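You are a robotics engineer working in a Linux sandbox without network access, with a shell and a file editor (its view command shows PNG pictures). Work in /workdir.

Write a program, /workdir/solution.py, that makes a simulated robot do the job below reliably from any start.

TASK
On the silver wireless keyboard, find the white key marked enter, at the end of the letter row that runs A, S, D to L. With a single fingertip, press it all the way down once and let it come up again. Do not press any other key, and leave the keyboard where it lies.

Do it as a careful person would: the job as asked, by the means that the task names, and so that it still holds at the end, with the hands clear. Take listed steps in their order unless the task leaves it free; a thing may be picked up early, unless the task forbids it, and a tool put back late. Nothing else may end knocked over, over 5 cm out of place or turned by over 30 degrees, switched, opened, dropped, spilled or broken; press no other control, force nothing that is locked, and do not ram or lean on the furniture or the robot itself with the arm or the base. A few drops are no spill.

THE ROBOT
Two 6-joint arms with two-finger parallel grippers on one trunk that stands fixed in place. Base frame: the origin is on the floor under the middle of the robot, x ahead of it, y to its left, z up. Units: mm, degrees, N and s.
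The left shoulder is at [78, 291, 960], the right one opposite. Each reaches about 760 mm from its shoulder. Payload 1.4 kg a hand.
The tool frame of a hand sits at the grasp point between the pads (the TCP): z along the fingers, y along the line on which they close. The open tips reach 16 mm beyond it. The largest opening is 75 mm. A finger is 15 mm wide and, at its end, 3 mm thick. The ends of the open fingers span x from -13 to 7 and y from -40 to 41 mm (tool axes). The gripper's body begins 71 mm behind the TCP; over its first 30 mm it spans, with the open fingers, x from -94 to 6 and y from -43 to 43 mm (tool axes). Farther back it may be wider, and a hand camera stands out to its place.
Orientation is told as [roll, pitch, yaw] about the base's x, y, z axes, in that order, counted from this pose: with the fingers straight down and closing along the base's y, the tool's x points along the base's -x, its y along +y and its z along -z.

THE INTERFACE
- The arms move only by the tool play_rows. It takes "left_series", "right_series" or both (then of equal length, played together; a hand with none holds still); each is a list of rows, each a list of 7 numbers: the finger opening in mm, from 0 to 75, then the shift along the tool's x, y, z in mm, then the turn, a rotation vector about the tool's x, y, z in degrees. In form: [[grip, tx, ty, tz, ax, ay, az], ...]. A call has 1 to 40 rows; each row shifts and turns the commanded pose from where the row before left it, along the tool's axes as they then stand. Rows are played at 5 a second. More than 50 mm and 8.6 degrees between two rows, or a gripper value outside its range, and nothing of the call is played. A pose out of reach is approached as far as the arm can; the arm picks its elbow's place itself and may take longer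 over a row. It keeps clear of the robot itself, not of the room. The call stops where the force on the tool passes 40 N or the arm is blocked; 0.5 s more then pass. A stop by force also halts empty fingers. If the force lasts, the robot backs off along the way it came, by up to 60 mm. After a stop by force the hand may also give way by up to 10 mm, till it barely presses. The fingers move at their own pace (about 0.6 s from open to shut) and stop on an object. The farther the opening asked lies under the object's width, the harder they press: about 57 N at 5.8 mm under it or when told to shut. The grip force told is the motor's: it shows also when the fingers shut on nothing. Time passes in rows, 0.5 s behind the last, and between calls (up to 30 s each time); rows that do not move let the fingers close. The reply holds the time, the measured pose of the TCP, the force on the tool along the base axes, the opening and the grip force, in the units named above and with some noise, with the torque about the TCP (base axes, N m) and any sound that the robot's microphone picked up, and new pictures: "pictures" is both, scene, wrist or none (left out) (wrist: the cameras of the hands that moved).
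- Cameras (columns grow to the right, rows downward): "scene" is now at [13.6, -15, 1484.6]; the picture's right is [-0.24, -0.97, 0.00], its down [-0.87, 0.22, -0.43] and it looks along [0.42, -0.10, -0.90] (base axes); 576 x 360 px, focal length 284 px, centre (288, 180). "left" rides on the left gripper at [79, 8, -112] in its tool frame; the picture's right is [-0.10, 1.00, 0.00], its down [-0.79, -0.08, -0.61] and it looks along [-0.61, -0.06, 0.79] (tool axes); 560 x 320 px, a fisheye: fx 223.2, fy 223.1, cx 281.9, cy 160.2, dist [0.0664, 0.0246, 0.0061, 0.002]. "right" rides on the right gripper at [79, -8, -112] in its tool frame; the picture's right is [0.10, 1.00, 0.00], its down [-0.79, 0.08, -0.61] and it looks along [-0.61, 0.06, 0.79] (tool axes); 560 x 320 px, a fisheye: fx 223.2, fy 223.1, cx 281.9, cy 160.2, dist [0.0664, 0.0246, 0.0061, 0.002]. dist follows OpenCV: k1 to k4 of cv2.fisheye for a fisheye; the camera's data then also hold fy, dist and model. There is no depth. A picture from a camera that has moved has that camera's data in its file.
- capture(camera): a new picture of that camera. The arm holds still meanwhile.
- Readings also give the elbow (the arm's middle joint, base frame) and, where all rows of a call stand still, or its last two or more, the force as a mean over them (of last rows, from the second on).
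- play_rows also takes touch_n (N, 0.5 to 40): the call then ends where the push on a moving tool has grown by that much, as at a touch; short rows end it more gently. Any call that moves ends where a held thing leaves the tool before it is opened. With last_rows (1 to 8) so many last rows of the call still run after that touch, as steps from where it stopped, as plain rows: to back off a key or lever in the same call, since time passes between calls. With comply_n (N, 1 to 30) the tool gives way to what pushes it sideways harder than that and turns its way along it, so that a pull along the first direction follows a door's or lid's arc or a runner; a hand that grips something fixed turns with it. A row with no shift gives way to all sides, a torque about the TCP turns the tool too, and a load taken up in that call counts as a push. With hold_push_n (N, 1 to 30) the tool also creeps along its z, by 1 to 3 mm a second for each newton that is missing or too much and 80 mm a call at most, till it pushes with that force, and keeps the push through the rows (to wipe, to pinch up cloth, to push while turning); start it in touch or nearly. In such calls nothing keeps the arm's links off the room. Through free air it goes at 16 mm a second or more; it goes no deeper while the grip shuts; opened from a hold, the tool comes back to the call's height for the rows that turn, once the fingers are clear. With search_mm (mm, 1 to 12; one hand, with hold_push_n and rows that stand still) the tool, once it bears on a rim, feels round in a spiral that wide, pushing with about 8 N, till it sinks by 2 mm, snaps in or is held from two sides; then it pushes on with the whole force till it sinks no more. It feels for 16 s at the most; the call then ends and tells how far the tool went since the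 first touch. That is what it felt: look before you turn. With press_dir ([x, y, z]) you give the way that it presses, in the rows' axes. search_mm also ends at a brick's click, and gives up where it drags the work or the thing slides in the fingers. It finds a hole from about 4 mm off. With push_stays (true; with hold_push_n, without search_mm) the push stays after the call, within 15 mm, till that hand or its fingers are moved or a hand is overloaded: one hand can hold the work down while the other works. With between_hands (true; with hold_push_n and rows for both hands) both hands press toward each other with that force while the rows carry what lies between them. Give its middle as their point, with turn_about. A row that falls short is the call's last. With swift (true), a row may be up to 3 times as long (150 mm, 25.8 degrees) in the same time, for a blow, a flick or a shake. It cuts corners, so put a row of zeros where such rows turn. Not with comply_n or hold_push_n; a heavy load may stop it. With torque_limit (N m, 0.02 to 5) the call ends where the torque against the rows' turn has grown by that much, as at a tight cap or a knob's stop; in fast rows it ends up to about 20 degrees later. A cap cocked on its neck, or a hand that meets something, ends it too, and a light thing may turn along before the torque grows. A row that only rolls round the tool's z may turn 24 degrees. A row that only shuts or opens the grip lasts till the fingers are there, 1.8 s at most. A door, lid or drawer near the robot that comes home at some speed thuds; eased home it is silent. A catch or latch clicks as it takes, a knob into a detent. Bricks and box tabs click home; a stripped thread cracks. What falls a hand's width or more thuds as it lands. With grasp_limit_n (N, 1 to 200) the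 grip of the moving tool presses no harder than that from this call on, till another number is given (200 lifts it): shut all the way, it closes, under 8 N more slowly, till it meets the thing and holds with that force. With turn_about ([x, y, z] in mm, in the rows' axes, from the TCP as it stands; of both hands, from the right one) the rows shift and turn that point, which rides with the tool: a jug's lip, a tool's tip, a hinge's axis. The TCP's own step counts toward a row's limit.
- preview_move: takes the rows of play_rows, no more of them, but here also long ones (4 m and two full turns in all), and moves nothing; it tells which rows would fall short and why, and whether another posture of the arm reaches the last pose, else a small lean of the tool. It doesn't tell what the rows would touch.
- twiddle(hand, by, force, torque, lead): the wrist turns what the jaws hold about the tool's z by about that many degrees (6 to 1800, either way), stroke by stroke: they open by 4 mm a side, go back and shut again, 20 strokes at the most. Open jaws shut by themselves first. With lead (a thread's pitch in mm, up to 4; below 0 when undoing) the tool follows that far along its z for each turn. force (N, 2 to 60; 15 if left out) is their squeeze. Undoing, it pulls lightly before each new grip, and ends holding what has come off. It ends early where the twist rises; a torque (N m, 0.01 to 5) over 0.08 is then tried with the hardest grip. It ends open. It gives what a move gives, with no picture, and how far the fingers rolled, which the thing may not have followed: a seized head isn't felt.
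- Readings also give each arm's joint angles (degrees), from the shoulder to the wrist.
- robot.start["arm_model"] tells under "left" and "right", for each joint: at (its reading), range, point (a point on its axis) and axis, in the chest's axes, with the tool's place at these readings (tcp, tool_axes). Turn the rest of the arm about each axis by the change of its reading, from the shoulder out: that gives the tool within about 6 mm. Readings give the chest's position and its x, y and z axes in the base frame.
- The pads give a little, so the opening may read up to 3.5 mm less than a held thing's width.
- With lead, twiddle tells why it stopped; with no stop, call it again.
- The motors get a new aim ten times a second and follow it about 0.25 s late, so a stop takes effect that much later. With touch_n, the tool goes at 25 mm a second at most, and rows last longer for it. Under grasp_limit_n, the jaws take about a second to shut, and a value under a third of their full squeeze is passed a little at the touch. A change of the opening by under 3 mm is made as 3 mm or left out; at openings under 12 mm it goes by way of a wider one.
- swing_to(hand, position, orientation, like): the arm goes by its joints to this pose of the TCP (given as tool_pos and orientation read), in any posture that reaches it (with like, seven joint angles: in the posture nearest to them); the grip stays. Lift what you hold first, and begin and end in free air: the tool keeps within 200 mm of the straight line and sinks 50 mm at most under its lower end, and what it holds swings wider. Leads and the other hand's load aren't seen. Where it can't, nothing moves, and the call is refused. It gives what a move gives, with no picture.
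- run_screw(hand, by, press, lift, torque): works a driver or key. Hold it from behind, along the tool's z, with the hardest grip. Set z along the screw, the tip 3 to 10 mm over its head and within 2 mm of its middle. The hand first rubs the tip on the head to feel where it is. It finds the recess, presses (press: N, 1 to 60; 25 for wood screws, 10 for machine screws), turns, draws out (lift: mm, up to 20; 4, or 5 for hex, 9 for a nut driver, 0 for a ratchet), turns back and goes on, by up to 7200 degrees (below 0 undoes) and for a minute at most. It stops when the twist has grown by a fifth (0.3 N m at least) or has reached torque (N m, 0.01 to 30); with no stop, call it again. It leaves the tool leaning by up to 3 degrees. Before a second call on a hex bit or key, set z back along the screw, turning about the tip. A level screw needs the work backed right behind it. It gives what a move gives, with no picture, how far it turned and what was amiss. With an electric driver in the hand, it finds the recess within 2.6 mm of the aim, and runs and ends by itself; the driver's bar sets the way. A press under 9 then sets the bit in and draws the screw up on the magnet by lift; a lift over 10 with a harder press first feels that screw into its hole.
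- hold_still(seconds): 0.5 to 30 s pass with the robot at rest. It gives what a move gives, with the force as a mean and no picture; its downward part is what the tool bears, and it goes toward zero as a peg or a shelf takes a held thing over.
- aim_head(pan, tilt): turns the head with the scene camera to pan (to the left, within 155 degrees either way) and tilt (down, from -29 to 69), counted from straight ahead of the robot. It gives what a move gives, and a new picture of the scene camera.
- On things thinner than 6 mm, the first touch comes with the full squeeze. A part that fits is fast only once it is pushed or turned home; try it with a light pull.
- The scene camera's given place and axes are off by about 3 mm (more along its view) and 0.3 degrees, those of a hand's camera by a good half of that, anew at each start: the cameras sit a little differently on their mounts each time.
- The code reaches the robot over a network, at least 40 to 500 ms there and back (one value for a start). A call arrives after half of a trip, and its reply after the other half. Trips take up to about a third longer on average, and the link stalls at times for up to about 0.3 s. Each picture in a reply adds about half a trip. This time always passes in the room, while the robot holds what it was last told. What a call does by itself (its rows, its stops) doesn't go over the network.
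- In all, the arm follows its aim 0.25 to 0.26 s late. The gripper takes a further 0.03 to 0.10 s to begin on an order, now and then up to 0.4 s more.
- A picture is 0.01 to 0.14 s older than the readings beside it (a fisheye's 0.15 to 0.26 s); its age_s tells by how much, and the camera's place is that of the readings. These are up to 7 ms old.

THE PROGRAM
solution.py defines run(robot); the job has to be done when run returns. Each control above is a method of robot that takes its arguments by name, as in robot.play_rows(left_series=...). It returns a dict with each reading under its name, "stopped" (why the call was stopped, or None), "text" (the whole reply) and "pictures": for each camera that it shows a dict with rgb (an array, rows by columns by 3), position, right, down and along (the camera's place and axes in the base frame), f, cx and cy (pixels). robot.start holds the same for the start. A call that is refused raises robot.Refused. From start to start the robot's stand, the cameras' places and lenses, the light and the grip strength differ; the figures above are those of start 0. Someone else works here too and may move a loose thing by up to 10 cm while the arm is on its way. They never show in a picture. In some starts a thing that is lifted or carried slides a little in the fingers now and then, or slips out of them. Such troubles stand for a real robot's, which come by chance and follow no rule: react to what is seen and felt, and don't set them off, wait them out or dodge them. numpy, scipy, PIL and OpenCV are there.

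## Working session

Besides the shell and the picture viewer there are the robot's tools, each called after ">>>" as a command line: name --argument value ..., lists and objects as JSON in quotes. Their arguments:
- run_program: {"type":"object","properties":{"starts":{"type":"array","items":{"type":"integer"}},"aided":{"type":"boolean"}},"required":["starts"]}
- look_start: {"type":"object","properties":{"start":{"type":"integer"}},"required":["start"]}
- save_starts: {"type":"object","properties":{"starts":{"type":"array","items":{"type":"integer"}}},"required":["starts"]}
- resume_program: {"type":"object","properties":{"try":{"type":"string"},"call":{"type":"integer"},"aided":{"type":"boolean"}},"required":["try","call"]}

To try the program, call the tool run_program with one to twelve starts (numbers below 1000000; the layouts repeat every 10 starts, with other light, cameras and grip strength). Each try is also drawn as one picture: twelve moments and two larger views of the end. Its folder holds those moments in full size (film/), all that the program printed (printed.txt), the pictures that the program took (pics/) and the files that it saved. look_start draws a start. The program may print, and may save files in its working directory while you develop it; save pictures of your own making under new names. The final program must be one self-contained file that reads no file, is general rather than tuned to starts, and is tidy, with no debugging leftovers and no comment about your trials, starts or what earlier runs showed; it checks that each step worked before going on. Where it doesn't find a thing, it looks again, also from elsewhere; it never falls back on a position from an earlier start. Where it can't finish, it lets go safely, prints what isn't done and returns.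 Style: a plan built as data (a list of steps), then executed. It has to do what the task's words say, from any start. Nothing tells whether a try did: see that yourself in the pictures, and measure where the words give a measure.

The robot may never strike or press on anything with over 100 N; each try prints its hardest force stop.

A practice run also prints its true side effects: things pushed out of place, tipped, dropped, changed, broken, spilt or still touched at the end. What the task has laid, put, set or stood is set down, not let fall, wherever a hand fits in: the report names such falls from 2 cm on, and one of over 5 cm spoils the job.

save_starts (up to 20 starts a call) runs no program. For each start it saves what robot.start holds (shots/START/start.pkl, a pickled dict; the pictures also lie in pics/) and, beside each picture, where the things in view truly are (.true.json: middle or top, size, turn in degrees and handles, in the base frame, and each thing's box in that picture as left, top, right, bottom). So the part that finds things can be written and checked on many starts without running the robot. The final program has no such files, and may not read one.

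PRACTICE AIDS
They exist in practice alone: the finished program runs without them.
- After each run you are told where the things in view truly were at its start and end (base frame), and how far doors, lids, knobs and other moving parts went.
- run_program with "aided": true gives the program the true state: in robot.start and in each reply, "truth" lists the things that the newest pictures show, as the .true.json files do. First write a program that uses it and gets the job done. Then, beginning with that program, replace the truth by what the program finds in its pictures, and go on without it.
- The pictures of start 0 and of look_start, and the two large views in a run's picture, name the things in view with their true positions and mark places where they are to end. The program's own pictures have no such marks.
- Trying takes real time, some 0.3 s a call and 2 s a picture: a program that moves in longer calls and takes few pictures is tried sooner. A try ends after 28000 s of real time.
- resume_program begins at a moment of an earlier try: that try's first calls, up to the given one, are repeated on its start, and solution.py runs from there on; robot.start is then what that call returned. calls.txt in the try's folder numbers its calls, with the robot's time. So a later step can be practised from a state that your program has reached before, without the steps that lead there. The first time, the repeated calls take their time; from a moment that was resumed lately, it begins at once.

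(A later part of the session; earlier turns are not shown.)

```bash
cd /workdir; cat > dev/main.py <<'EOF'
"""Tap the enter key of the compact keyboard once, with a single fingertip.

The keyboard is found by its pattern of keys, first with the head camera and then with the camera
of the pressing hand. That hand stays open and leans forward, so that only its lower finger can
touch. It is steered over the key by sight and taps by turning the shoulder alone: with the other
joints at rest, their friction neither eases the key up mid-stroke nor drags the keyboard.

Units: mm and degrees. Keyboard axes: u to the right along the rows, v away from the typist and
w up, counted from the middle of the enter key.
"""
import itertools

import cv2
import numpy as np
from scipy.ndimage import gaussian_filter1d, map_coordinates
from scipy.optimize import brentq, least_squares
from scipy.spatial.transform import Rotation

# The keyboard: each row's depth and key widths in pitches, from the space bar's row to the back.
KEY_ROWS = [
    (1.0, [1.5, 1.5, 8, 1, 1, 1]),
    (1.0, [2.25] + [1] * 10 + [1.75]),
    (1.0, [1.75] + [1] * 10 + [2.25]),  # caps, A S D F G H J K L ; enter
    (1.0, [1.5] + [1] * 11 + [1.5]),
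    (1.0, [1] * 12 + [2]),
    (0.6, [1] * 14),
]
ENTER_ROW = 2
KEY_PITCH, ROW_PITCH, KEY_GAP = 19.5, 18.75, 3.0
KEY_TOP, KEY_TRAVEL = 1.6, 1.6  # the tops stand this far over the dark gaps, and sink this far
KEY_SLOPE = 4.0

# The hand: the end of the pressing finger in tool axes, and its outline (y, z) about that end.
OPENING = 75.0
FINGERTIP = np.array([6.0, -39.2, 16.0])
FINGER_OUTLINE = np.array([[-3.6, -15.0], [-1.2, -0.8], [1.2, -0.8], [5.4, -15.0]])
FINGERS_DOWN = np.diag([-1.0, 1.0, -1.0])
SHOULDER, ELBOW = 1, 3
PARKED = {"left": [290.0, 320.0, 1000.0], "right": [290.0, -300.0, 1000.0]}

# The search: the middle of the space in the arms' reach, and the views to try on it.
WORKSPACE = np.array([550.0, 0.0, 750.0])
LOOKS = [("scene", (0, 54)), ("scene", (14, 48)), ("scene", (-14, 60)),
         ("left", (400, 130, 930)), ("right", (400, -130, 930))]
MAP_STEP = 2.0
MIN_MATCH = 34.0

# The press: heights of the fingertip over the key, and where on the key it has to land (u, v).
FIRST_LOOK, LINE_UP_FROM, HOVER, TOO_LOW = 95.0, 45.0, 13.0, 6.0
AIM, AIM_TOLERANCE = np.array([1.5, 1.0]), np.array([5.0, 2.0])
OVERTRAVEL = 15.0  # the soft joints turn this into a push of about 3 N
TAP_STEP, LIFT = 7.5, 50.0
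ATTEMPTS = 4


class StepFailed(Exception):
    """A step's check did not hold."""


# ---------------------------------------------------------------- geometry

def euler(order, angles):
    return Rotation.from_euler(order, angles, degrees=True).as_matrix()


def rotation(vector):
    return Rotation.from_rotvec(vector, degrees=True).as_matrix()


def rotation_vector(matrix):
    return Rotation.from_matrix(matrix).as_rotvec(degrees=True)


class Frame:
    """An origin and three axes (the columns of a matrix)."""

    def __init__(self, origin, axes):
        self.origin, self.axes = np.asarray(origin, float), np.asarray(axes, float)

    def out(self, points):
        return np.asarray(points) @ self.axes.T + self.origin

    def into(self, points):
        return (np.asarray(points) - self.origin) @ self.axes

    def step_to(self, other):
        """The shift and turn, in this frame's axes, that lead to the other frame."""
        return np.r_[self.into(other.origin), rotation_vector(self.axes.T @ other.axes)]

    def stepped(self, step):
        return Frame(self.out(step[:3]), self.axes @ rotation(step[3:]))

    def shifted(self, shift):
        return Frame(self.origin + shift, self.axes)


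def lying_axes(yaw):
    """The axes of a keyboard on a level top; at yaw 0 it faces the robot."""
    return euler("z", yaw - 90) @ euler("x", KEY_SLOPE)


def yaw_of(board):
    return np.degrees(np.arctan2(board.axes[0, 0], -board.axes[1, 0]))


def plane_grid(low, high, step):
    u, v = np.meshgrid(np.arange(low[0], high[0], step), np.arange(low[1], high[1], step))
    return np.stack([u, v, np.zeros_like(u)], -1)


def blur(image, sigma):
    return cv2.GaussianBlur(image.astype(np.float32), (0, 0), sigma)


# ---------------------------------------------------------------- sight

class View:
    """A picture that can be sampled at points of the base frame."""

    def __init__(self, picture):
        self.data = picture
        axes = np.c_[picture["right"], picture["down"], picture["along"]]
        self.camera = Frame(picture["position"], Rotation.from_matrix(axes).as_matrix())
        self.grey = picture["rgb"].astype(np.float32).mean(2)

    def sample(self, points):
        """The brightness at the points; NaN outside the picture."""
        x, y, z = np.moveaxis(self.camera.into(points), -1, 0)
        data = self.data
        if data.get("model") == "fisheye":
            radius = np.hypot(x, y) + 1e-9
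            angle = np.arctan2(radius, z)
            scale = angle * np.polyval([*data["dist"][::-1], 1], angle ** 2) / radius
        else:
            scale = 1 / np.maximum(z, 1e-3)
        rows = data["cy"] + data.get("fy", data["f"]) * scale * y
        columns = data["cx"] + data["f"] * scale * x
        return map_coordinates(self.grey, [rows, columns], order=1, cval=np.nan)

    def detail(self, points):
        """A map of the fine detail on a grid of points, evened out for light and contrast."""
        grey = self.sample(points)
        seen = np.isfinite(grey)
        level = np.log(np.nan_to_num(grey) + 20) * seen
        mean = blur(level, 5 / MAP_STEP) / (blur(seen, 5 / MAP_STEP) + 1e-6)
        fine = blur((level - mean) * seen, 1 / MAP_STEP)
        return fine / np.sqrt(blur(fine ** 2, 8 / MAP_STEP) + 0.02 ** 2)


class KeyPattern:
    """White keys between dark gaps: finds where this pattern lies in a view."""

    HALF_SIZE, FINE_STEP = 165.0, 0.5

    def __init__(self):
        cells, front = [], -(ENTER_ROW + 0.5) * ROW_PITCH
        home = KEY_ROWS[ENTER_ROW][1]
        for depth, widths in KEY_ROWS:
            edges = (np.cumsum([0] + widths) - sum(home) + home[-1] / 2) * KEY_PITCH
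            cells += [(a, front, b, front + depth * ROW_PITCH) for a, b in zip(edges, edges[1:])]
            front += depth * ROW_PITCH
        cells = np.array(cells)
        low, high = cells[:, :2].min(0), cells[:, 2:].max(0)
        self.middle = np.r_[(low + high) / 2, 0]

        gaps = [(u, (v0 + v1) / 2, 0, 1, 0, 0) for u, v0, _, v1 in cells if u > low[0]]
        gaps += [(u, v, 0, 0, 1, 0) for v in np.unique(cells[:, 1])[1:]
                 for u in np.arange(low[0] + 9, high[0] - 6, 12)]
        self.gap_at, self.gap_across = np.hsplit(np.array(gaps), 2)

        self.square = plane_grid([-self.HALF_SIZE] * 2, [self.HALF_SIZE] * 2, MAP_STEP)
        ticks = np.arange(-self.HALF_SIZE, self.HALF_SIZE, self.FINE_STEP)
        u, v = ticks + self.middle[0], ticks + self.middle[1]
        image = np.full((len(v), len(u)), 0.8)
        layers = [([np.r_[low, high]], 5.0, 0.55), (cells, 0.5, 0.0), (cells, -KEY_GAP / 2, 1.0)]
        for boxes, grow, shade in layers:
            for u0, v0, u1, v1 in boxes:
                image[np.ix_((v > v0 - grow) & (v < v1 + grow),
                             (u > u0 - grow) & (u < u1 + grow))] = shade
        self.image = blur(image, 1.5 / self.FINE_STEP) - blur(image, 5 / self.FINE_STEP)

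    def template(self, yaw):
        at = (self.square @ euler("z", yaw) + self.HALF_SIZE) / self.FINE_STEP
        image = map_coordinates(self.image, [at[..., 1], at[..., 0]], order=1)
        return image / np.linalg.norm(image)

    def search(self, view, guess, reach, yaws, heights):
        """The best match, and its keyboard frame, within `reach` of a guess."""
        templates = [(yaw, self.template(yaw)) for yaw in yaws]
        grid = plane_grid([-reach - self.HALF_SIZE] * 2, [reach + self.HALF_SIZE] * 2, MAP_STEP)
        ray = guess.origin - view.camera.origin
        best = -np.inf, guess
        for height in heights:
            plane = Frame(guess.out(self.middle) + ray * height / (ray @ guess.axes[:, 2]), guess.axes)
            detail = view.detail(plane.out(grid))
            for yaw, template in templates:
                _, match, _, at = cv2.minMaxLoc(cv2.matchTemplate(detail, template, cv2.TM_CCORR))
                if match > best[0]:
                    middle = plane.stepped([*(np.array(at) * MAP_STEP - reach), 0, 0, 0, yaw])
                    best = match, Frame(middle.out(-self.middle), middle.axes)
        return best

    def find_gaps(self, view, board, span):
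        """Where each gap shows within `span` of its place; which are found, and which in view."""
        step, flank = 0.25, 12
        across = np.arange(-span - step * flank, span + step * (flank + 0.5), step)
        lengthwise = np.linspace(-4, 4, 9)[:, None] * np.cross(self.gap_across, [0, 0, 1])[:, None]
        lines = self.gap_at[:, None] + across[:, None] * self.gap_across[:, None]
        profiles = view.sample(board.out(lines[:, :, None] + lengthwise[:, None])).mean(2)
        in_view = np.isfinite(profiles).all(1)
        profiles = gaussian_filter1d(np.nan_to_num(profiles), 3, axis=1)
        before, centre, after = profiles[:, :-2 * flank], profiles[:, flank:-flank], profiles[:, 2 * flank:]
        dark = centre < 0.97 * np.minimum(before, after) - 2
        dip = ((before + after) / 2 - centre) * dark
        weight = np.maximum(dip - 0.8 * dip.max(1, keepdims=True), 0)
        offset = weight @ across[flank:-flank] / (weight.sum(1) + 1e-9)
        return self.gap_at + offset[:, None] * self.gap_across, in_view & dark.any(1), in_view

    def refine(self, view, board):
        """The frame fitted to the gaps; which gaps it fits, and which are in view."""
        for span in (5.0, 4.0, 3.0, 2.5):
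            points, found, in_view = self.find_gaps(view, board, span)
            if found.sum() < 15:
                return board, np.zeros_like(found), in_view
            rays = board.out(points) - view.camera.origin

            def misses(step):
                frame = board.stepped(step)
                eye, sight = frame.into(view.camera.origin), rays @ frame.axes
                hits = eye - sight * eye[2] / sight[:, 2:]
                return ((hits - self.gap_at) * self.gap_across).sum(1) * found

            fit = least_squares(misses, np.zeros(6), loss="cauchy", f_scale=span / 6)
            board = board.stepped(fit.x)
        return board, found & (np.abs(fit.fun) < 1), in_view


class FingerFinder:
    """Finds the dark fingertip in a hand's pictures, which cancels the camera's mounting error."""

    SHIFTS = plane_grid([-5, -8], [5.1, 8.1], 0.2)[..., [2, 0, 1]].reshape(-1, 3)

    def __init__(self):
        points, outward = [], []
        for a, b in zip(FINGER_OUTLINE, FINGER_OUTLINE[1:]):
            y, z = (b - a) / np.linalg.norm(b - a)
            points += [[0, *point] for point in np.linspace(a, b, 8)]
            outward += [[0, -z, y]] * 8
        self.outline, self.outward = FINGERTIP + points, np.array(outward)
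        self.contrast = np.zeros(len(self.SHIFTS))

    def update(self, view, tool):
        """The fingertip in tool axes, by all pictures so far; None while it does not stand out."""
        edge = self.outline + self.SHIFTS[:, None]
        outside, inside = (np.log(view.sample(tool.out(edge + side * self.outward)) + 20)
                           for side in (0.9, -0.9))
        self.contrast += (outside - inside).mean(1)
        if self.contrast.max() < 0.15:
            return None
        shift = self.SHIFTS[self.contrast.argmax()]
        ray = FINGERTIP - tool.into(view.camera.origin)
        return FINGERTIP + shift - ray * (shift @ ray) / (ray @ ray)


# ---------------------------------------------------------------- the arms

class ArmModel:
    """One arm's joints, from the robot's own description."""

    def __init__(self, start, hand):
        self.model = start["arm_model"][hand]
        self.chest = Frame(start["chest position"], np.transpose(start["chest axes"]))
        self.limits = np.array(self.model["range"], float)
        self.moving = self.limits[:, 0] < self.limits[:, 1]

    def tool(self, joints):
        model = self.model
        origin, axes = np.array(model["tcp"]), np.transpose(model["tool_axes"])
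        turns = rotation(np.array(model["axis"]) * (joints - np.array(model["at"]))[:, None])
        for turn, point in zip(turns[::-1], np.array(model["point"])[::-1]):
            origin, axes = point + turn @ (origin - point), turn @ axes
        return Frame(self.chest.out(origin), self.chest.axes @ axes)

    def solve(self, goal):
        """Joint angles for a tool pose, well inside their ranges; None where there are none."""
        joints = np.array(self.model["at"], float)
        low, high = (self.limits[self.moving] + [8, -8]).T

        def miss(angles):
            joints[self.moving] = angles
            return self.tool(joints).step_to(goal) * [1, 1, 1, 3, 3, 3]

        fit = least_squares(miss, np.clip(joints[self.moving], low, high), bounds=(low, high), max_nfev=40)
        return joints if np.linalg.norm(miss(fit.x)) < 1 else None

    def lowered(self, tool, joints, drop):
        """The tool's pose once the shoulder alone has let the fingertip sink by `drop`."""
        here = self.tool(joints)

        def swung(angle):
            return tool.stepped(here.step_to(self.tool(joints + angle * np.eye(len(joints))[SHOULDER])))

        return swung(brentq(lambda a: (swung(a).out(FINGERTIP) - tool.out(FINGERTIP))[2] + drop, -25, 25))


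def straight_path(start, goal, rows):
    turn = start.step_to(goal)[3:]
    return [Frame(start.origin + part * (goal.origin - start.origin), start.axes @ rotation(part * turn))
            for part in np.linspace(0, 1, rows + 1)]


class Job:
    """The robot, and what is known of the keyboard and the pressing hand."""

    def __init__(self, robot):
        self.robot, self.reading = robot, robot.start
        self.arms = {hand: ArmModel(robot.start, hand) for hand in PARKED}
        self.pattern = KeyPattern()
        self.board = None       # the keyboard's frame, as last seen
        self.hand = None        # the pressing hand, while it is out over the keyboard
        self.over_key = None    # that hand's pose for lining up, as a step from the keyboard's frame
        self.finger = None
        self.tip = None         # the fingertip in keyboard axes, as last seen
        self.overtravel = OVERTRAVEL
        self.clicks = 0

    def tool(self, hand):
        return Frame(self.reading[f"{hand}_tool_pos"],
                     euler("xyz", self.reading[f"{hand}_orientation"]) @ FINGERS_DOWN)

    def lowered(self, drop):
        joints = np.array(self.reading[f"{self.hand}_joint angles"])
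        return self.arms[self.hand].lowered(self.tool(self.hand), joints, drop)

    def play(self, paths, look=False):
        """Play a list of poses for each hand, then rest for a sharp picture."""
        series = {f"{hand}_series": [[OPENING, *a.step_to(b).tolist()]
                                     for a, b in zip(path, path[1:] + path[-1:] * 2)]
                  for hand, path in paths.items()}
        near_keys = self.tip is not None and self.tip[2] < 2 * LINE_UP_FROM / 3
        self.reading = self.robot.play_rows(**series, pictures="wrist" if look else "none")
        if near_keys:
            self.clicks += str(self.reading.get("heard")).count("click")
        self.tip = None
        if self.reading["stopped"]:
            raise StepFailed(f"the arm was stopped: {self.reading['stopped']}")

    def move(self, goals, step=30.0, look=False):
        """Take each hand straight to its goal, and check that it got there."""
        ways = np.array([self.tool(hand).step_to(goal) for hand, goal in goals.items()]).reshape(-1, 2, 3)
        rows = int((np.linalg.norm(ways, axis=2) / [step, 6.0]).max()) + 1
        self.play({hand: straight_path(self.tool(hand), goal, rows) for hand, goal in goals.items()}, look)
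        for hand, goal in goals.items():
            if np.linalg.norm(self.tool(hand).origin - goal.origin) > 45:
                raise StepFailed(f"the {hand} hand did not reach its goal")

    def watch(self, turn=3.0, rise=6.0):
        """Fit the keyboard in the pressing hand's picture, and place the fingertip over it."""
        view, tool = View(self.reading["pictures"][self.hand]), self.tool(self.hand)
        _, rough = self.pattern.search(view, self.board, 130, np.arange(-turn, turn + 1, 3),
                                       np.arange(-rise, rise + 1, 6))
        board, fitted, in_view = self.pattern.refine(view, rough)
        round_enter = np.linalg.norm(self.pattern.gap_at, axis=1) < 35
        if fitted.sum() < max(25, 0.75 * in_view.sum()) or fitted[round_enter].mean() < 0.6:
            raise StepFailed("the hand's camera does not show the keys round enter")
        if np.linalg.norm(board.origin - self.board.origin) > 55:
            raise StepFailed("the keyboard is no longer where it was seen")
        fingertip = self.finger.update(view, tool)
        self.board = board
        self.tip = board.into(tool.out(FINGERTIP if fingertip is None else fingertip)) - [0, 0, KEY_TOP]


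# ---------------------------------------------------------------- the steps

def park_hands(job):
    """Lift the pressing hand off the keyboard, and take both hands aside."""
    if job.hand:
        lift = job.lowered(-LIFT)
        job.move({job.hand: lift})
        job.hand = None
    job.move({hand: Frame(place, FINGERS_DOWN) for hand, place in PARKED.items()})


def find_keyboard(job):
    """Look with the head, and if need be with the hands, till the key pattern shows."""
    for camera, aim in LOOKS:
        if camera == "scene":
            job.reading = job.robot.aim_head(pan=aim[0], tilt=aim[1])
        else:
            job.move({camera: Frame(aim, FINGERS_DOWN)}, look=True)
        view = View(job.reading["pictures"][camera])
        if camera != "scene":
            park_hands(job)
        level = Frame(WORKSPACE, euler("z", -90))
        _, rough = job.pattern.search(view, level, 340, np.arange(-45, 46, 3), np.arange(-100, 101, 20))
        rough = Frame(rough.origin, lying_axes(yaw_of(rough)))
        match, job.board = job.pattern.search(view, rough, 50, np.arange(-3, 4), np.arange(-24, 25, 6))
        if match > MIN_MATCH:
            print(f"enter key seen at {job.board.origin.round()}")
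            return
    raise StepFailed("no camera shows the keyboard")


def choose_posture(job):
    """Pick the hand, lean and heading that reach the key with the most upright finger."""
    board = Frame(job.board.origin, lying_axes(yaw_of(job.board)))
    hands = ("right", "left") if board.origin[1] < 50 else ("left", "right")
    for bend, lean, hand, heading in itertools.product((55, 32), range(35, 61, 5), hands, (10, 22, -5, -20)):
        axes = euler("zyz", [-90, -lean, yaw_of(board) + heading]) @ FINGERS_DOWN
        on_key = Frame(board.out([*AIM, KEY_TOP]) - axes @ FINGERTIP, axes)
        joints = job.arms[hand].solve(on_key)
        if joints is not None and joints[ELBOW] > bend:
            job.over_key = board.step_to(job.arms[hand].lowered(on_key, joints, -LINE_UP_FROM))
            job.hand, job.board, job.finger = hand, board, FingerFinder()
            print(f"pressing with the {hand} hand, leaning {lean} degrees")
            return
    raise StepFailed("the enter key is out of reach")


def come_over_key(job):
    """Bring the hand high over the key, find the key with its camera, and come lower."""
    goal = job.board.stepped(job.over_key)
    job.move({job.hand: goal.shifted([0, 0, FIRST_LOOK - LINE_UP_FROM + 30])})
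    job.move({job.hand: goal.shifted([0, 0, FIRST_LOOK - LINE_UP_FROM])}, step=15, look=True)
    level = job.board
    job.watch(turn=12, rise=36)
    way = level.into(goal.out(FINGERTIP)) - [0, 0, KEY_TOP] - job.tip
    job.move({job.hand: job.tool(job.hand).shifted(level.axes @ way)}, step=15, look=True)
    job.watch()


def line_up(job):
    """Sink along the shoulder's arc, correcting by sight, till that arc ends on the key's middle."""
    for _ in range(16):
        if job.clicks:
            raise StepFailed("a key clicked before the tap")
        height, level = job.tip[2], lying_axes(yaw_of(job.board))
        fall = job.lowered(height).out(FINGERTIP) - job.tool(job.hand).out(FINGERTIP)
        miss = AIM - (job.tip + fall @ level)[:2]
        on_course = (np.abs(miss) < AIM_TOLERANCE).all()
        if on_course and TOO_LOW < height < HOVER + 4:
            return
        if height < TOO_LOW + 4:
            goal = job.lowered(-LIFT)
        else:
            drop = height - max(HOVER + np.linalg.norm(miss), 0.55 * height)
            goal = job.lowered(max(drop, 2.0)).shifted(level @ [*miss, 0])
        job.move({job.hand: goal}, step=8, look=True)
        job.watch()
    raise StepFailed("the fingertip would not settle over the key")


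def tap(job):
    """Press the key to its stop and lift again within one call; its click confirms the press."""
    depth = job.tip[2] + KEY_TRAVEL + job.overtravel
    down = np.linspace(0, depth, round(depth / TAP_STEP) + 1)
    up = np.linspace(depth, -LIFT, 4)[1:]
    job.play({job.hand: [job.lowered(drop) for drop in (*down, *up)]}, look=True)
    if job.clicks == 0:
        job.overtravel += 6
        raise StepFailed("the key did not click")
    if job.clicks > 1:
        raise StepFailed(f"{job.clicks} clicks were heard instead of one")


def check_release(job):
    """See that the finger is off the key and that the keyboard has stayed."""
    before = job.board
    job.watch()
    if job.tip[2] < TOO_LOW:
        raise StepFailed("the finger is not clear of the key")
    if np.linalg.norm(before.into(job.board.origin)[:2]) > 15:
        raise StepFailed("the keyboard has shifted")


PLAN = [
    ("clear the view", park_hands),
    ("find the keyboard", find_keyboard),
    ("choose a posture", choose_posture),
    ("come over the enter key", come_over_key),
    ("line the fingertip up", line_up),
    ("tap the key", tap),
    ("check that the key is let go", check_release),
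    ("take the hands away", park_hands),
]


def execute(job, plan):
    """Run the steps in order; tell whether all of them held."""
    for name, step in plan:
        try:
            step(job)
        except (StepFailed, job.robot.Refused) as reason:
            print(f"could not {name}: {reason}")
            return False
    return True


def run(robot):
    job = Job(robot)
    for _ in range(ATTEMPTS):
        if execute(job, PLAN):
            print("done: enter was pressed once and let up")
            return
        if job.clicks:
            break
    execute(job, PLAN[-1:])
    print("not confirmed: a key clicked, so none is pressed again" if job.clicks
          else "not done: enter has not been pressed")
EOF
cat > dev/t3.py <<'EOF'
import sys; sys.path.insert(0,'dev')
from main import *
import pickle,time,json
np.set_printoptions(precision=1,suppress=True,linewidth=200)
P=KeyPattern()
L=pickle.load(open('runs/003_start0/log.pkl','rb'))
for tag,r in L:
    if tag=='scene':
        view=View(r['pictures']['scene']); t0=time.time()
        m,rough=P.search(view, Frame(WORKSPACE, euler("z", -90)), 340, np.arange(-45, 46, 3), np.arange(-100, 101, 20))
        rough = Frame(rough.origin, lying_axes(yaw_of(rough)))
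        m2,b=P.search(view, rough, 50, np.arange(-3, 4), np.arange(-24, 25, 6))
        print(m,m2,rough.origin,b.origin,yaw_of(b),time.time()-t0)
class R: pass
r=R(); r.start=pickle.load(open('shots/0/start.pkl','rb'))
job=Job(r)
for key in [(527,-65,751),(577,-15,751),(627,-15,751),(680,30,751),(727,-15,751),(627,85,751),(430,-65,751),(527,-165,751),(527,85,751)]:
    for yaw in (0,20,-20):
        job.board=Frame(key,lying_axes(yaw)); t0=time.time()
        try:
            choose_posture(job); g=job.board.stepped(job.over_key)
            print('   ',key,yaw,job.arms[job.hand].solve(g),job.arms[job.hand].solve(g.shifted([0,0,80])),g.out(FINGERTIP)-key,round(time.time()-t0,1))
        except StepFailed as e: print(key,yaw,e,round(time.time()-t0,1))
job.hand='right'; job.board=Frame([577,-15,751],lying_axes(0)); job.finger=FingerFinder()
for k,(tag,rd) in enumerate(pickle.load(open('runs/004_start0/log.pkl','rb'))):
    if 'right' in rd.get('pictures',{}) and k<22:
        job.reading=rd; t0=time.time()
        job.watch(*((12,36) if tag=='h70' else ()))
        print(tag,job.tip,job.board.origin,job.finger.SHIFTS[job.finger.contrast.argmax()],job.finger.contrast.max().round(2),[t['now'] for t in rd['truth'] if t['name']=='enter key'],round(time.time()-t0,2))
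EOF
python3 dev/t3.py
```

```text
54.58409118652344 66.108154296875 [568. -10. 750.] [572.1 -10.1 744.3] 1.2722218725854067e-14 1.9158260822296143
pressing with the right hand, leaning 35 degrees
    (527, -65, 751) 0 [ 23.   39.5   0.   99.3   1.8  97.4 100.7] [ 23.   31.4   0.   92.4  16.8  97.4 100.7] [15.9  4.9 46.7] 0.1
pressing with the right hand, leaning 35 degrees
    (527, -65, 751) 20 [19.7 42.4  0.  93.5  4.4 84.1 81.5] [19.7 34.9  0.  86.4 19.  84.1 81.5] [16.8  4.4 46.7] 0.0
pressing with the right hand, leaning 35 degrees
    (527, -65, 751) -20 [ 24.5  38.9   0.  100.1   3.  102.7 108.7] [ 24.5  30.8   0.   93.2  18.1 102.7 108.7] [15.1  5.  46.7] 0.1
pressing with the right hand, leaning 35 degrees
    (577, -15, 751) 0 [ 26.   52.7   0.   74.4  14.5  99.1 103.2] [ 26.   46.8   0.   66.1  28.7  99.1 103.2] [13.8  4.8 46.7] 0.1
pressing with the right hand, leaning 35 degrees
    (577, -15, 751) 20 [23.  56.2  0.  67.4 17.1 86.  84.3] [23.  51.1  0.  58.2 31.4 86.  84.3] [14.6  4.5 46.7] 0.1
pressing with the left hand, leaning 35 degrees
    (577, -15, 751) -20 [ 37.6  62.1   0.   55.7  23.5  97.2 -79.6] [ 37.6  58.8   0.   43.7  38.8  97.2 -79.6] [ 11.5 -10.3  46.7] 0.2
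pressing with the right hand, leaning 40 degrees
    (627, -15, 751) 0 [ 24.1  60.4   0.   62.2  14.1  99.  100.9] [ 24.1  55.3   0.   53.3  28.1  99.  100.9] [13.1  4.  46.7] 0.5
pressing with the right hand, leaning 40 degrees
    (627, -15, 751) 20 [23.2 61.2  0.  60.6 14.3 95.3 96.3] [23.2 56.3  0.  51.5 28.3 95.3 96.3] [13.7  4.2 46.7] 0.3
pressing with the right hand, leaning 40 degrees
    (627, -15, 751) -20 [ 25.6  59.8   0.   63.1  15.4 104.9 108.4] [ 25.6  54.7   0.   54.3  29.4 104.9 108.4] [12.4  4.1 46.7] 0.3
pressing with the left hand, leaning 55 degrees
    (680, 30, 751) 0 [ 29.6  67.6   0.   58.4  -4.6  97.8 -84.5] [ 29.6  60.4   0.   53.9   7.3  97.8 -84.5] [11.8 -7.7 46.7] 1.1
pressing with the right hand, leaning 60 degrees
    (680, 30, 751) 20 [ 26.1  69.3   0.   59.5 -12.1  99.6  95.6] [26.1 61.   0.  56.9 -1.2 99.6 95.6] [12.2  4.2 46.7] 1.1
pressing with the left hand, leaning 50 degrees
    (680, 30, 751) -20 [ 25.3  65.7   0.   58.4   2.9  78.8 -99.6] [ 25.3  59.4   0.   52.1  15.6  78.8 -99.6] [11.7 -7.1 46.7] 0.9
pressing with the right hand, leaning 60 degrees
    (727, -15, 751) 0 [21.3 76.6  0.  44.3 -4.  99.7 95.7] [21.3 69.4  0.  40.4  7.1 99.7 95.7] [11.8  2.7 46.7] 3.1
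pressing with the right hand, leaning 60 degrees
    (727, -15, 751) 20 [20.1 77.9  0.  41.7 -3.1 94.4 92.5] [20.1 70.9  0.  37.5  8.1 94.4 92.5] [12.3  2.9 46.7] 2.7
pressing with the right hand, leaning 60 degrees
    (727, -15, 751) -20 [ 26.3  78.6   0.   38.8   4.5 120.8 110. ] [ 26.3  72.5   0.   32.8  16.6 120.8 110. ] [10.9  3.4 46.7] 2.5
pressing with the left hand, leaning 35 degrees
    (627, 85, 751) 0 [ 26.3  60.6   0.   58.9  21.3  93.6 -84.8] [ 26.3  56.7   0.   48.   36.2  93.6 -84.8] [13.5 -7.7 46.7] 0.1
pressing with the left hand, leaning 45 degrees
    (627, 85, 751) 20 [ 29.7  60.9   0.   63.2  10.6 110.5 -68.1] [ 29.7  55.2   0.   55.4  24.1 110.5 -68.1] [13.6 -8.1 46.7] 0.6
pressing with the left hand, leaning 35 degrees
    (627, 85, 751) -20 [ 25.7  59.1   0.   61.9  19.7  90.4 -89.4] [ 25.7  54.7   0.   51.7  34.2  90.4 -89.4] [13.  -7.8 46.7] 0.1
pressing with the right hand, leaning 35 degrees
    (430, -65, 751) 0 [ 29.1  25.3   0.  124.6  -9.4 100.8 105.8] [ 29.1  14.3   0.  117.7   8.5 100.8 105.8] [17.9  8.  46.7] 0.1
pressing with the right hand, leaning 35 degrees
    (430, -65, 751) 20 [ 24.8  27.3   0.  121.   -9.3  87.   85.8] [ 24.8  16.8   0.  114.1   8.1  87.   85.8] [19.1  7.1 46.7] 0.0
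pressing with the left hand, leaning 35 degrees
    (430, -65, 751) -20 [ 54.3  51.2   0.   74.8  22.3 113.6 -51.4] [ 54.3  45.8   0.   65.7  36.8 113.6 -51.4] [ 10.  -15.2  46.7] 0.1
pressing with the right hand, leaning 35 degrees
    (527, -165, 751) 0 [ 10.   34.5   0.  108.5  -3.4  90.   90. ] [ 10.   25.5   0.  101.7  12.4  90.   90. ] [18.2  1.6 46.7] 0.0
pressing with the right hand, leaning 35 degrees
    (527, -165, 751) 20 [  7.2  38.2   0.  100.7   2.8  77.2  71. ] [ 7.2 30.1  0.  93.6 18.  77.2 71. ] [18.9  1.1 46.7] 0.0
pressing with the right hand, leaning 35 degrees
    (527, -165, 751) -20 [ 14.   32.7   0.  111.3  -2.1 103.5 110. ] [ 14.   23.4   0.  104.5  14.  103.5 110. ] [17.3  2.5 46.7] 0.1
pressing with the left hand, leaning 35 degrees
    (527, 85, 751) 0 [ 34.5  49.9   0.   77.1  21.2 113.7 -51.2] [ 34.5  44.3   0.   68.2  35.7 113.7 -51.2] [ 14.7 -11.   46.7] 0.0
pressing with the left hand, leaning 35 degrees
    (527, 85, 751) 20 [ 34.5  60.1   0.   55.7  42.2 121.2 -30.2] [ 34.5  58.1   0.   41.3  58.6 121.2 -30.2] [ 15.1 -10.6  46.7] 0.1
pressing with the left hand, leaning 35 degrees
    (527, 85, 751) -20 [ 33.2  43.5   0.   91.    7.6 103.1 -70.6] [ 33.2  36.3   0.   83.6  22.2 103.1 -70.6] [ 14.3 -10.9  46.7] 0.1
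h70 [ 7.7  9.4 66.9] [576.4  -0.9 762.3] [ 0.  -0.8 -0.6] 0.58 [-0.0] 0.58
h45 [-0.9  0.1 42.1] [574.4  -0.6 762. ] [ 0.  -1.  -0.2] 0.97 [-0.0] 0.21
h28 [-1.5 -0.1 25.7] [573.6  -1.4 762.1] [ 0. -1.  0.] 1.27 [-0.0] 0.21
h18 [-1.7 -0.7 15.7] [572.9  -1.9 762.2] [ 0. -1.  0.] 1.55 [-0.0] 0.14
h12 [-2.1 -1.1 10.1] [572.5  -1.9 762.2] [ 0. -1.  0.] 1.97 [-0.0] 0.13
h8 [-1.4 -2.4  3.2] [572.2  -2.5 762. ] [ 0. -1.  0.] 2.37 [-0.0] 0.14
dn0 [-1.8 -1.9  1. ] [572.   -2.8 762.2] [ 0.  -1.  -0.2] 2.77 [-0.0] 0.2
dn1 [-1.3 -2.3 -0.6] [572.2  -2.9 762.3] [ 0.  -1.  -0.2] 3.14 [0.5] 0.29
dn2 [-2.4 -1.5 -0.1] [572.1  -2.6 761.8] [ 0.  -1.  -0.2] 3.5 [0.0] 0.14
dn3 [-2.4 -1.3 -0.2] [572.2  -2.9 761.7] [ 0.  -0.8 -0.4] 3.87 [0.2] 0.14
dn4 [-2.3 -1.  -1.2] [572.1  -3.1 761.8] [ 0.  -0.8 -0.4] 4.26 [1.1] 0.14
dn5 [-2.5 -1.4 -1.7] [572.1  -3.  761.7] [ 0.  -0.8 -0.4] 4.62 [1.6] 0.12
dn6 [-2.5 -1.4 -1.7] [572.1  -3.  761.7] [ 0.  -0.8 -0.4] 4.96 [1.6] 0.14
dn7 [-2.3 -0.3 -1.9] [571.8  -2.4 761.5] [ 0.  -0.8 -0.4] 5.37 [1.6] 0.12
dn8 [-2.4 -0.3 -1.8] [571.8  -2.4 761.5] [ 0.  -0.8 -0.4] 5.77 [1.6] 0.12
dn9 [-2.4 -0.2 -1.9] [572.   -2.7 761.4] [ 0.  -0.8 -0.4] 6.19 [1.6] 0.11
dn10 [-2.4 -0.2 -1.8] [571.9  -2.5 761.3] [ 0.  -0.8 -0.4] 6.59 [1.6] 0.13
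dn11 [-3.4  0.5 -2.1] [572.4  -2.9 761.1] [ 0.  -0.8 -0.2] 7.07 [1.6] 0.17
dn12 [-3.4  0.5 -1.9] [572.6  -3.  760.8] [ 0.  -0.8 -0.2] 7.57 [1.6] 0.23
```

```bash
cd /workdir; cat > dev/wrap.py <<'EOF'

import pickle
np.set_printoptions(precision=1,suppress=True,linewidth=220)
_LOG=[]
_watch,_play,_run,_search,_refine=Job.watch,Job.play,run,KeyPattern.search,KeyPattern.refine
_S={}
def watch(job,*a,**k):
    _watch(job,*a,**k); r=job.reading
    print('  t',r['t'],'tip',job.tip,'board',job.board.origin,'fit',_S['fit'],'m',_S['m'],'fs',job.finger.SHIFTS[job.finger.contrast.argmax()][1:],job.finger.contrast.max().round(1),'q',r[job.hand+'_joint angles'],r.get('heard'))
def play(job,paths,look=False):
    _play(job,paths,look); _LOG.append(job.reading)
    if job.reading.get('heard'): print('  HEARD',job.reading['heard'])
def search(s,view,guess,reach,*a):
    m,b=_search(s,view,guess,reach,*a); _S['m']=round(m,1)
    if reach!=130: print('  search',reach,round(m,1),b.origin,round(yaw_of(b),1))
    return m,b
def refine(s,*a):
    b,f,v=_refine(s,*a); _S['fit']=(int(f.sum()),int(v.sum())); return b,f,v
Job.watch,Job.play,KeyPattern.search,KeyPattern.refine=watch,play,search,refine
def run(robot):
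    try: _run(robot)
    finally: pickle.dump(_LOG,open('log.pkl','wb'))
EOF
cat dev/main.py dev/wrap.py > solution.py
```

```text
(no output)
```

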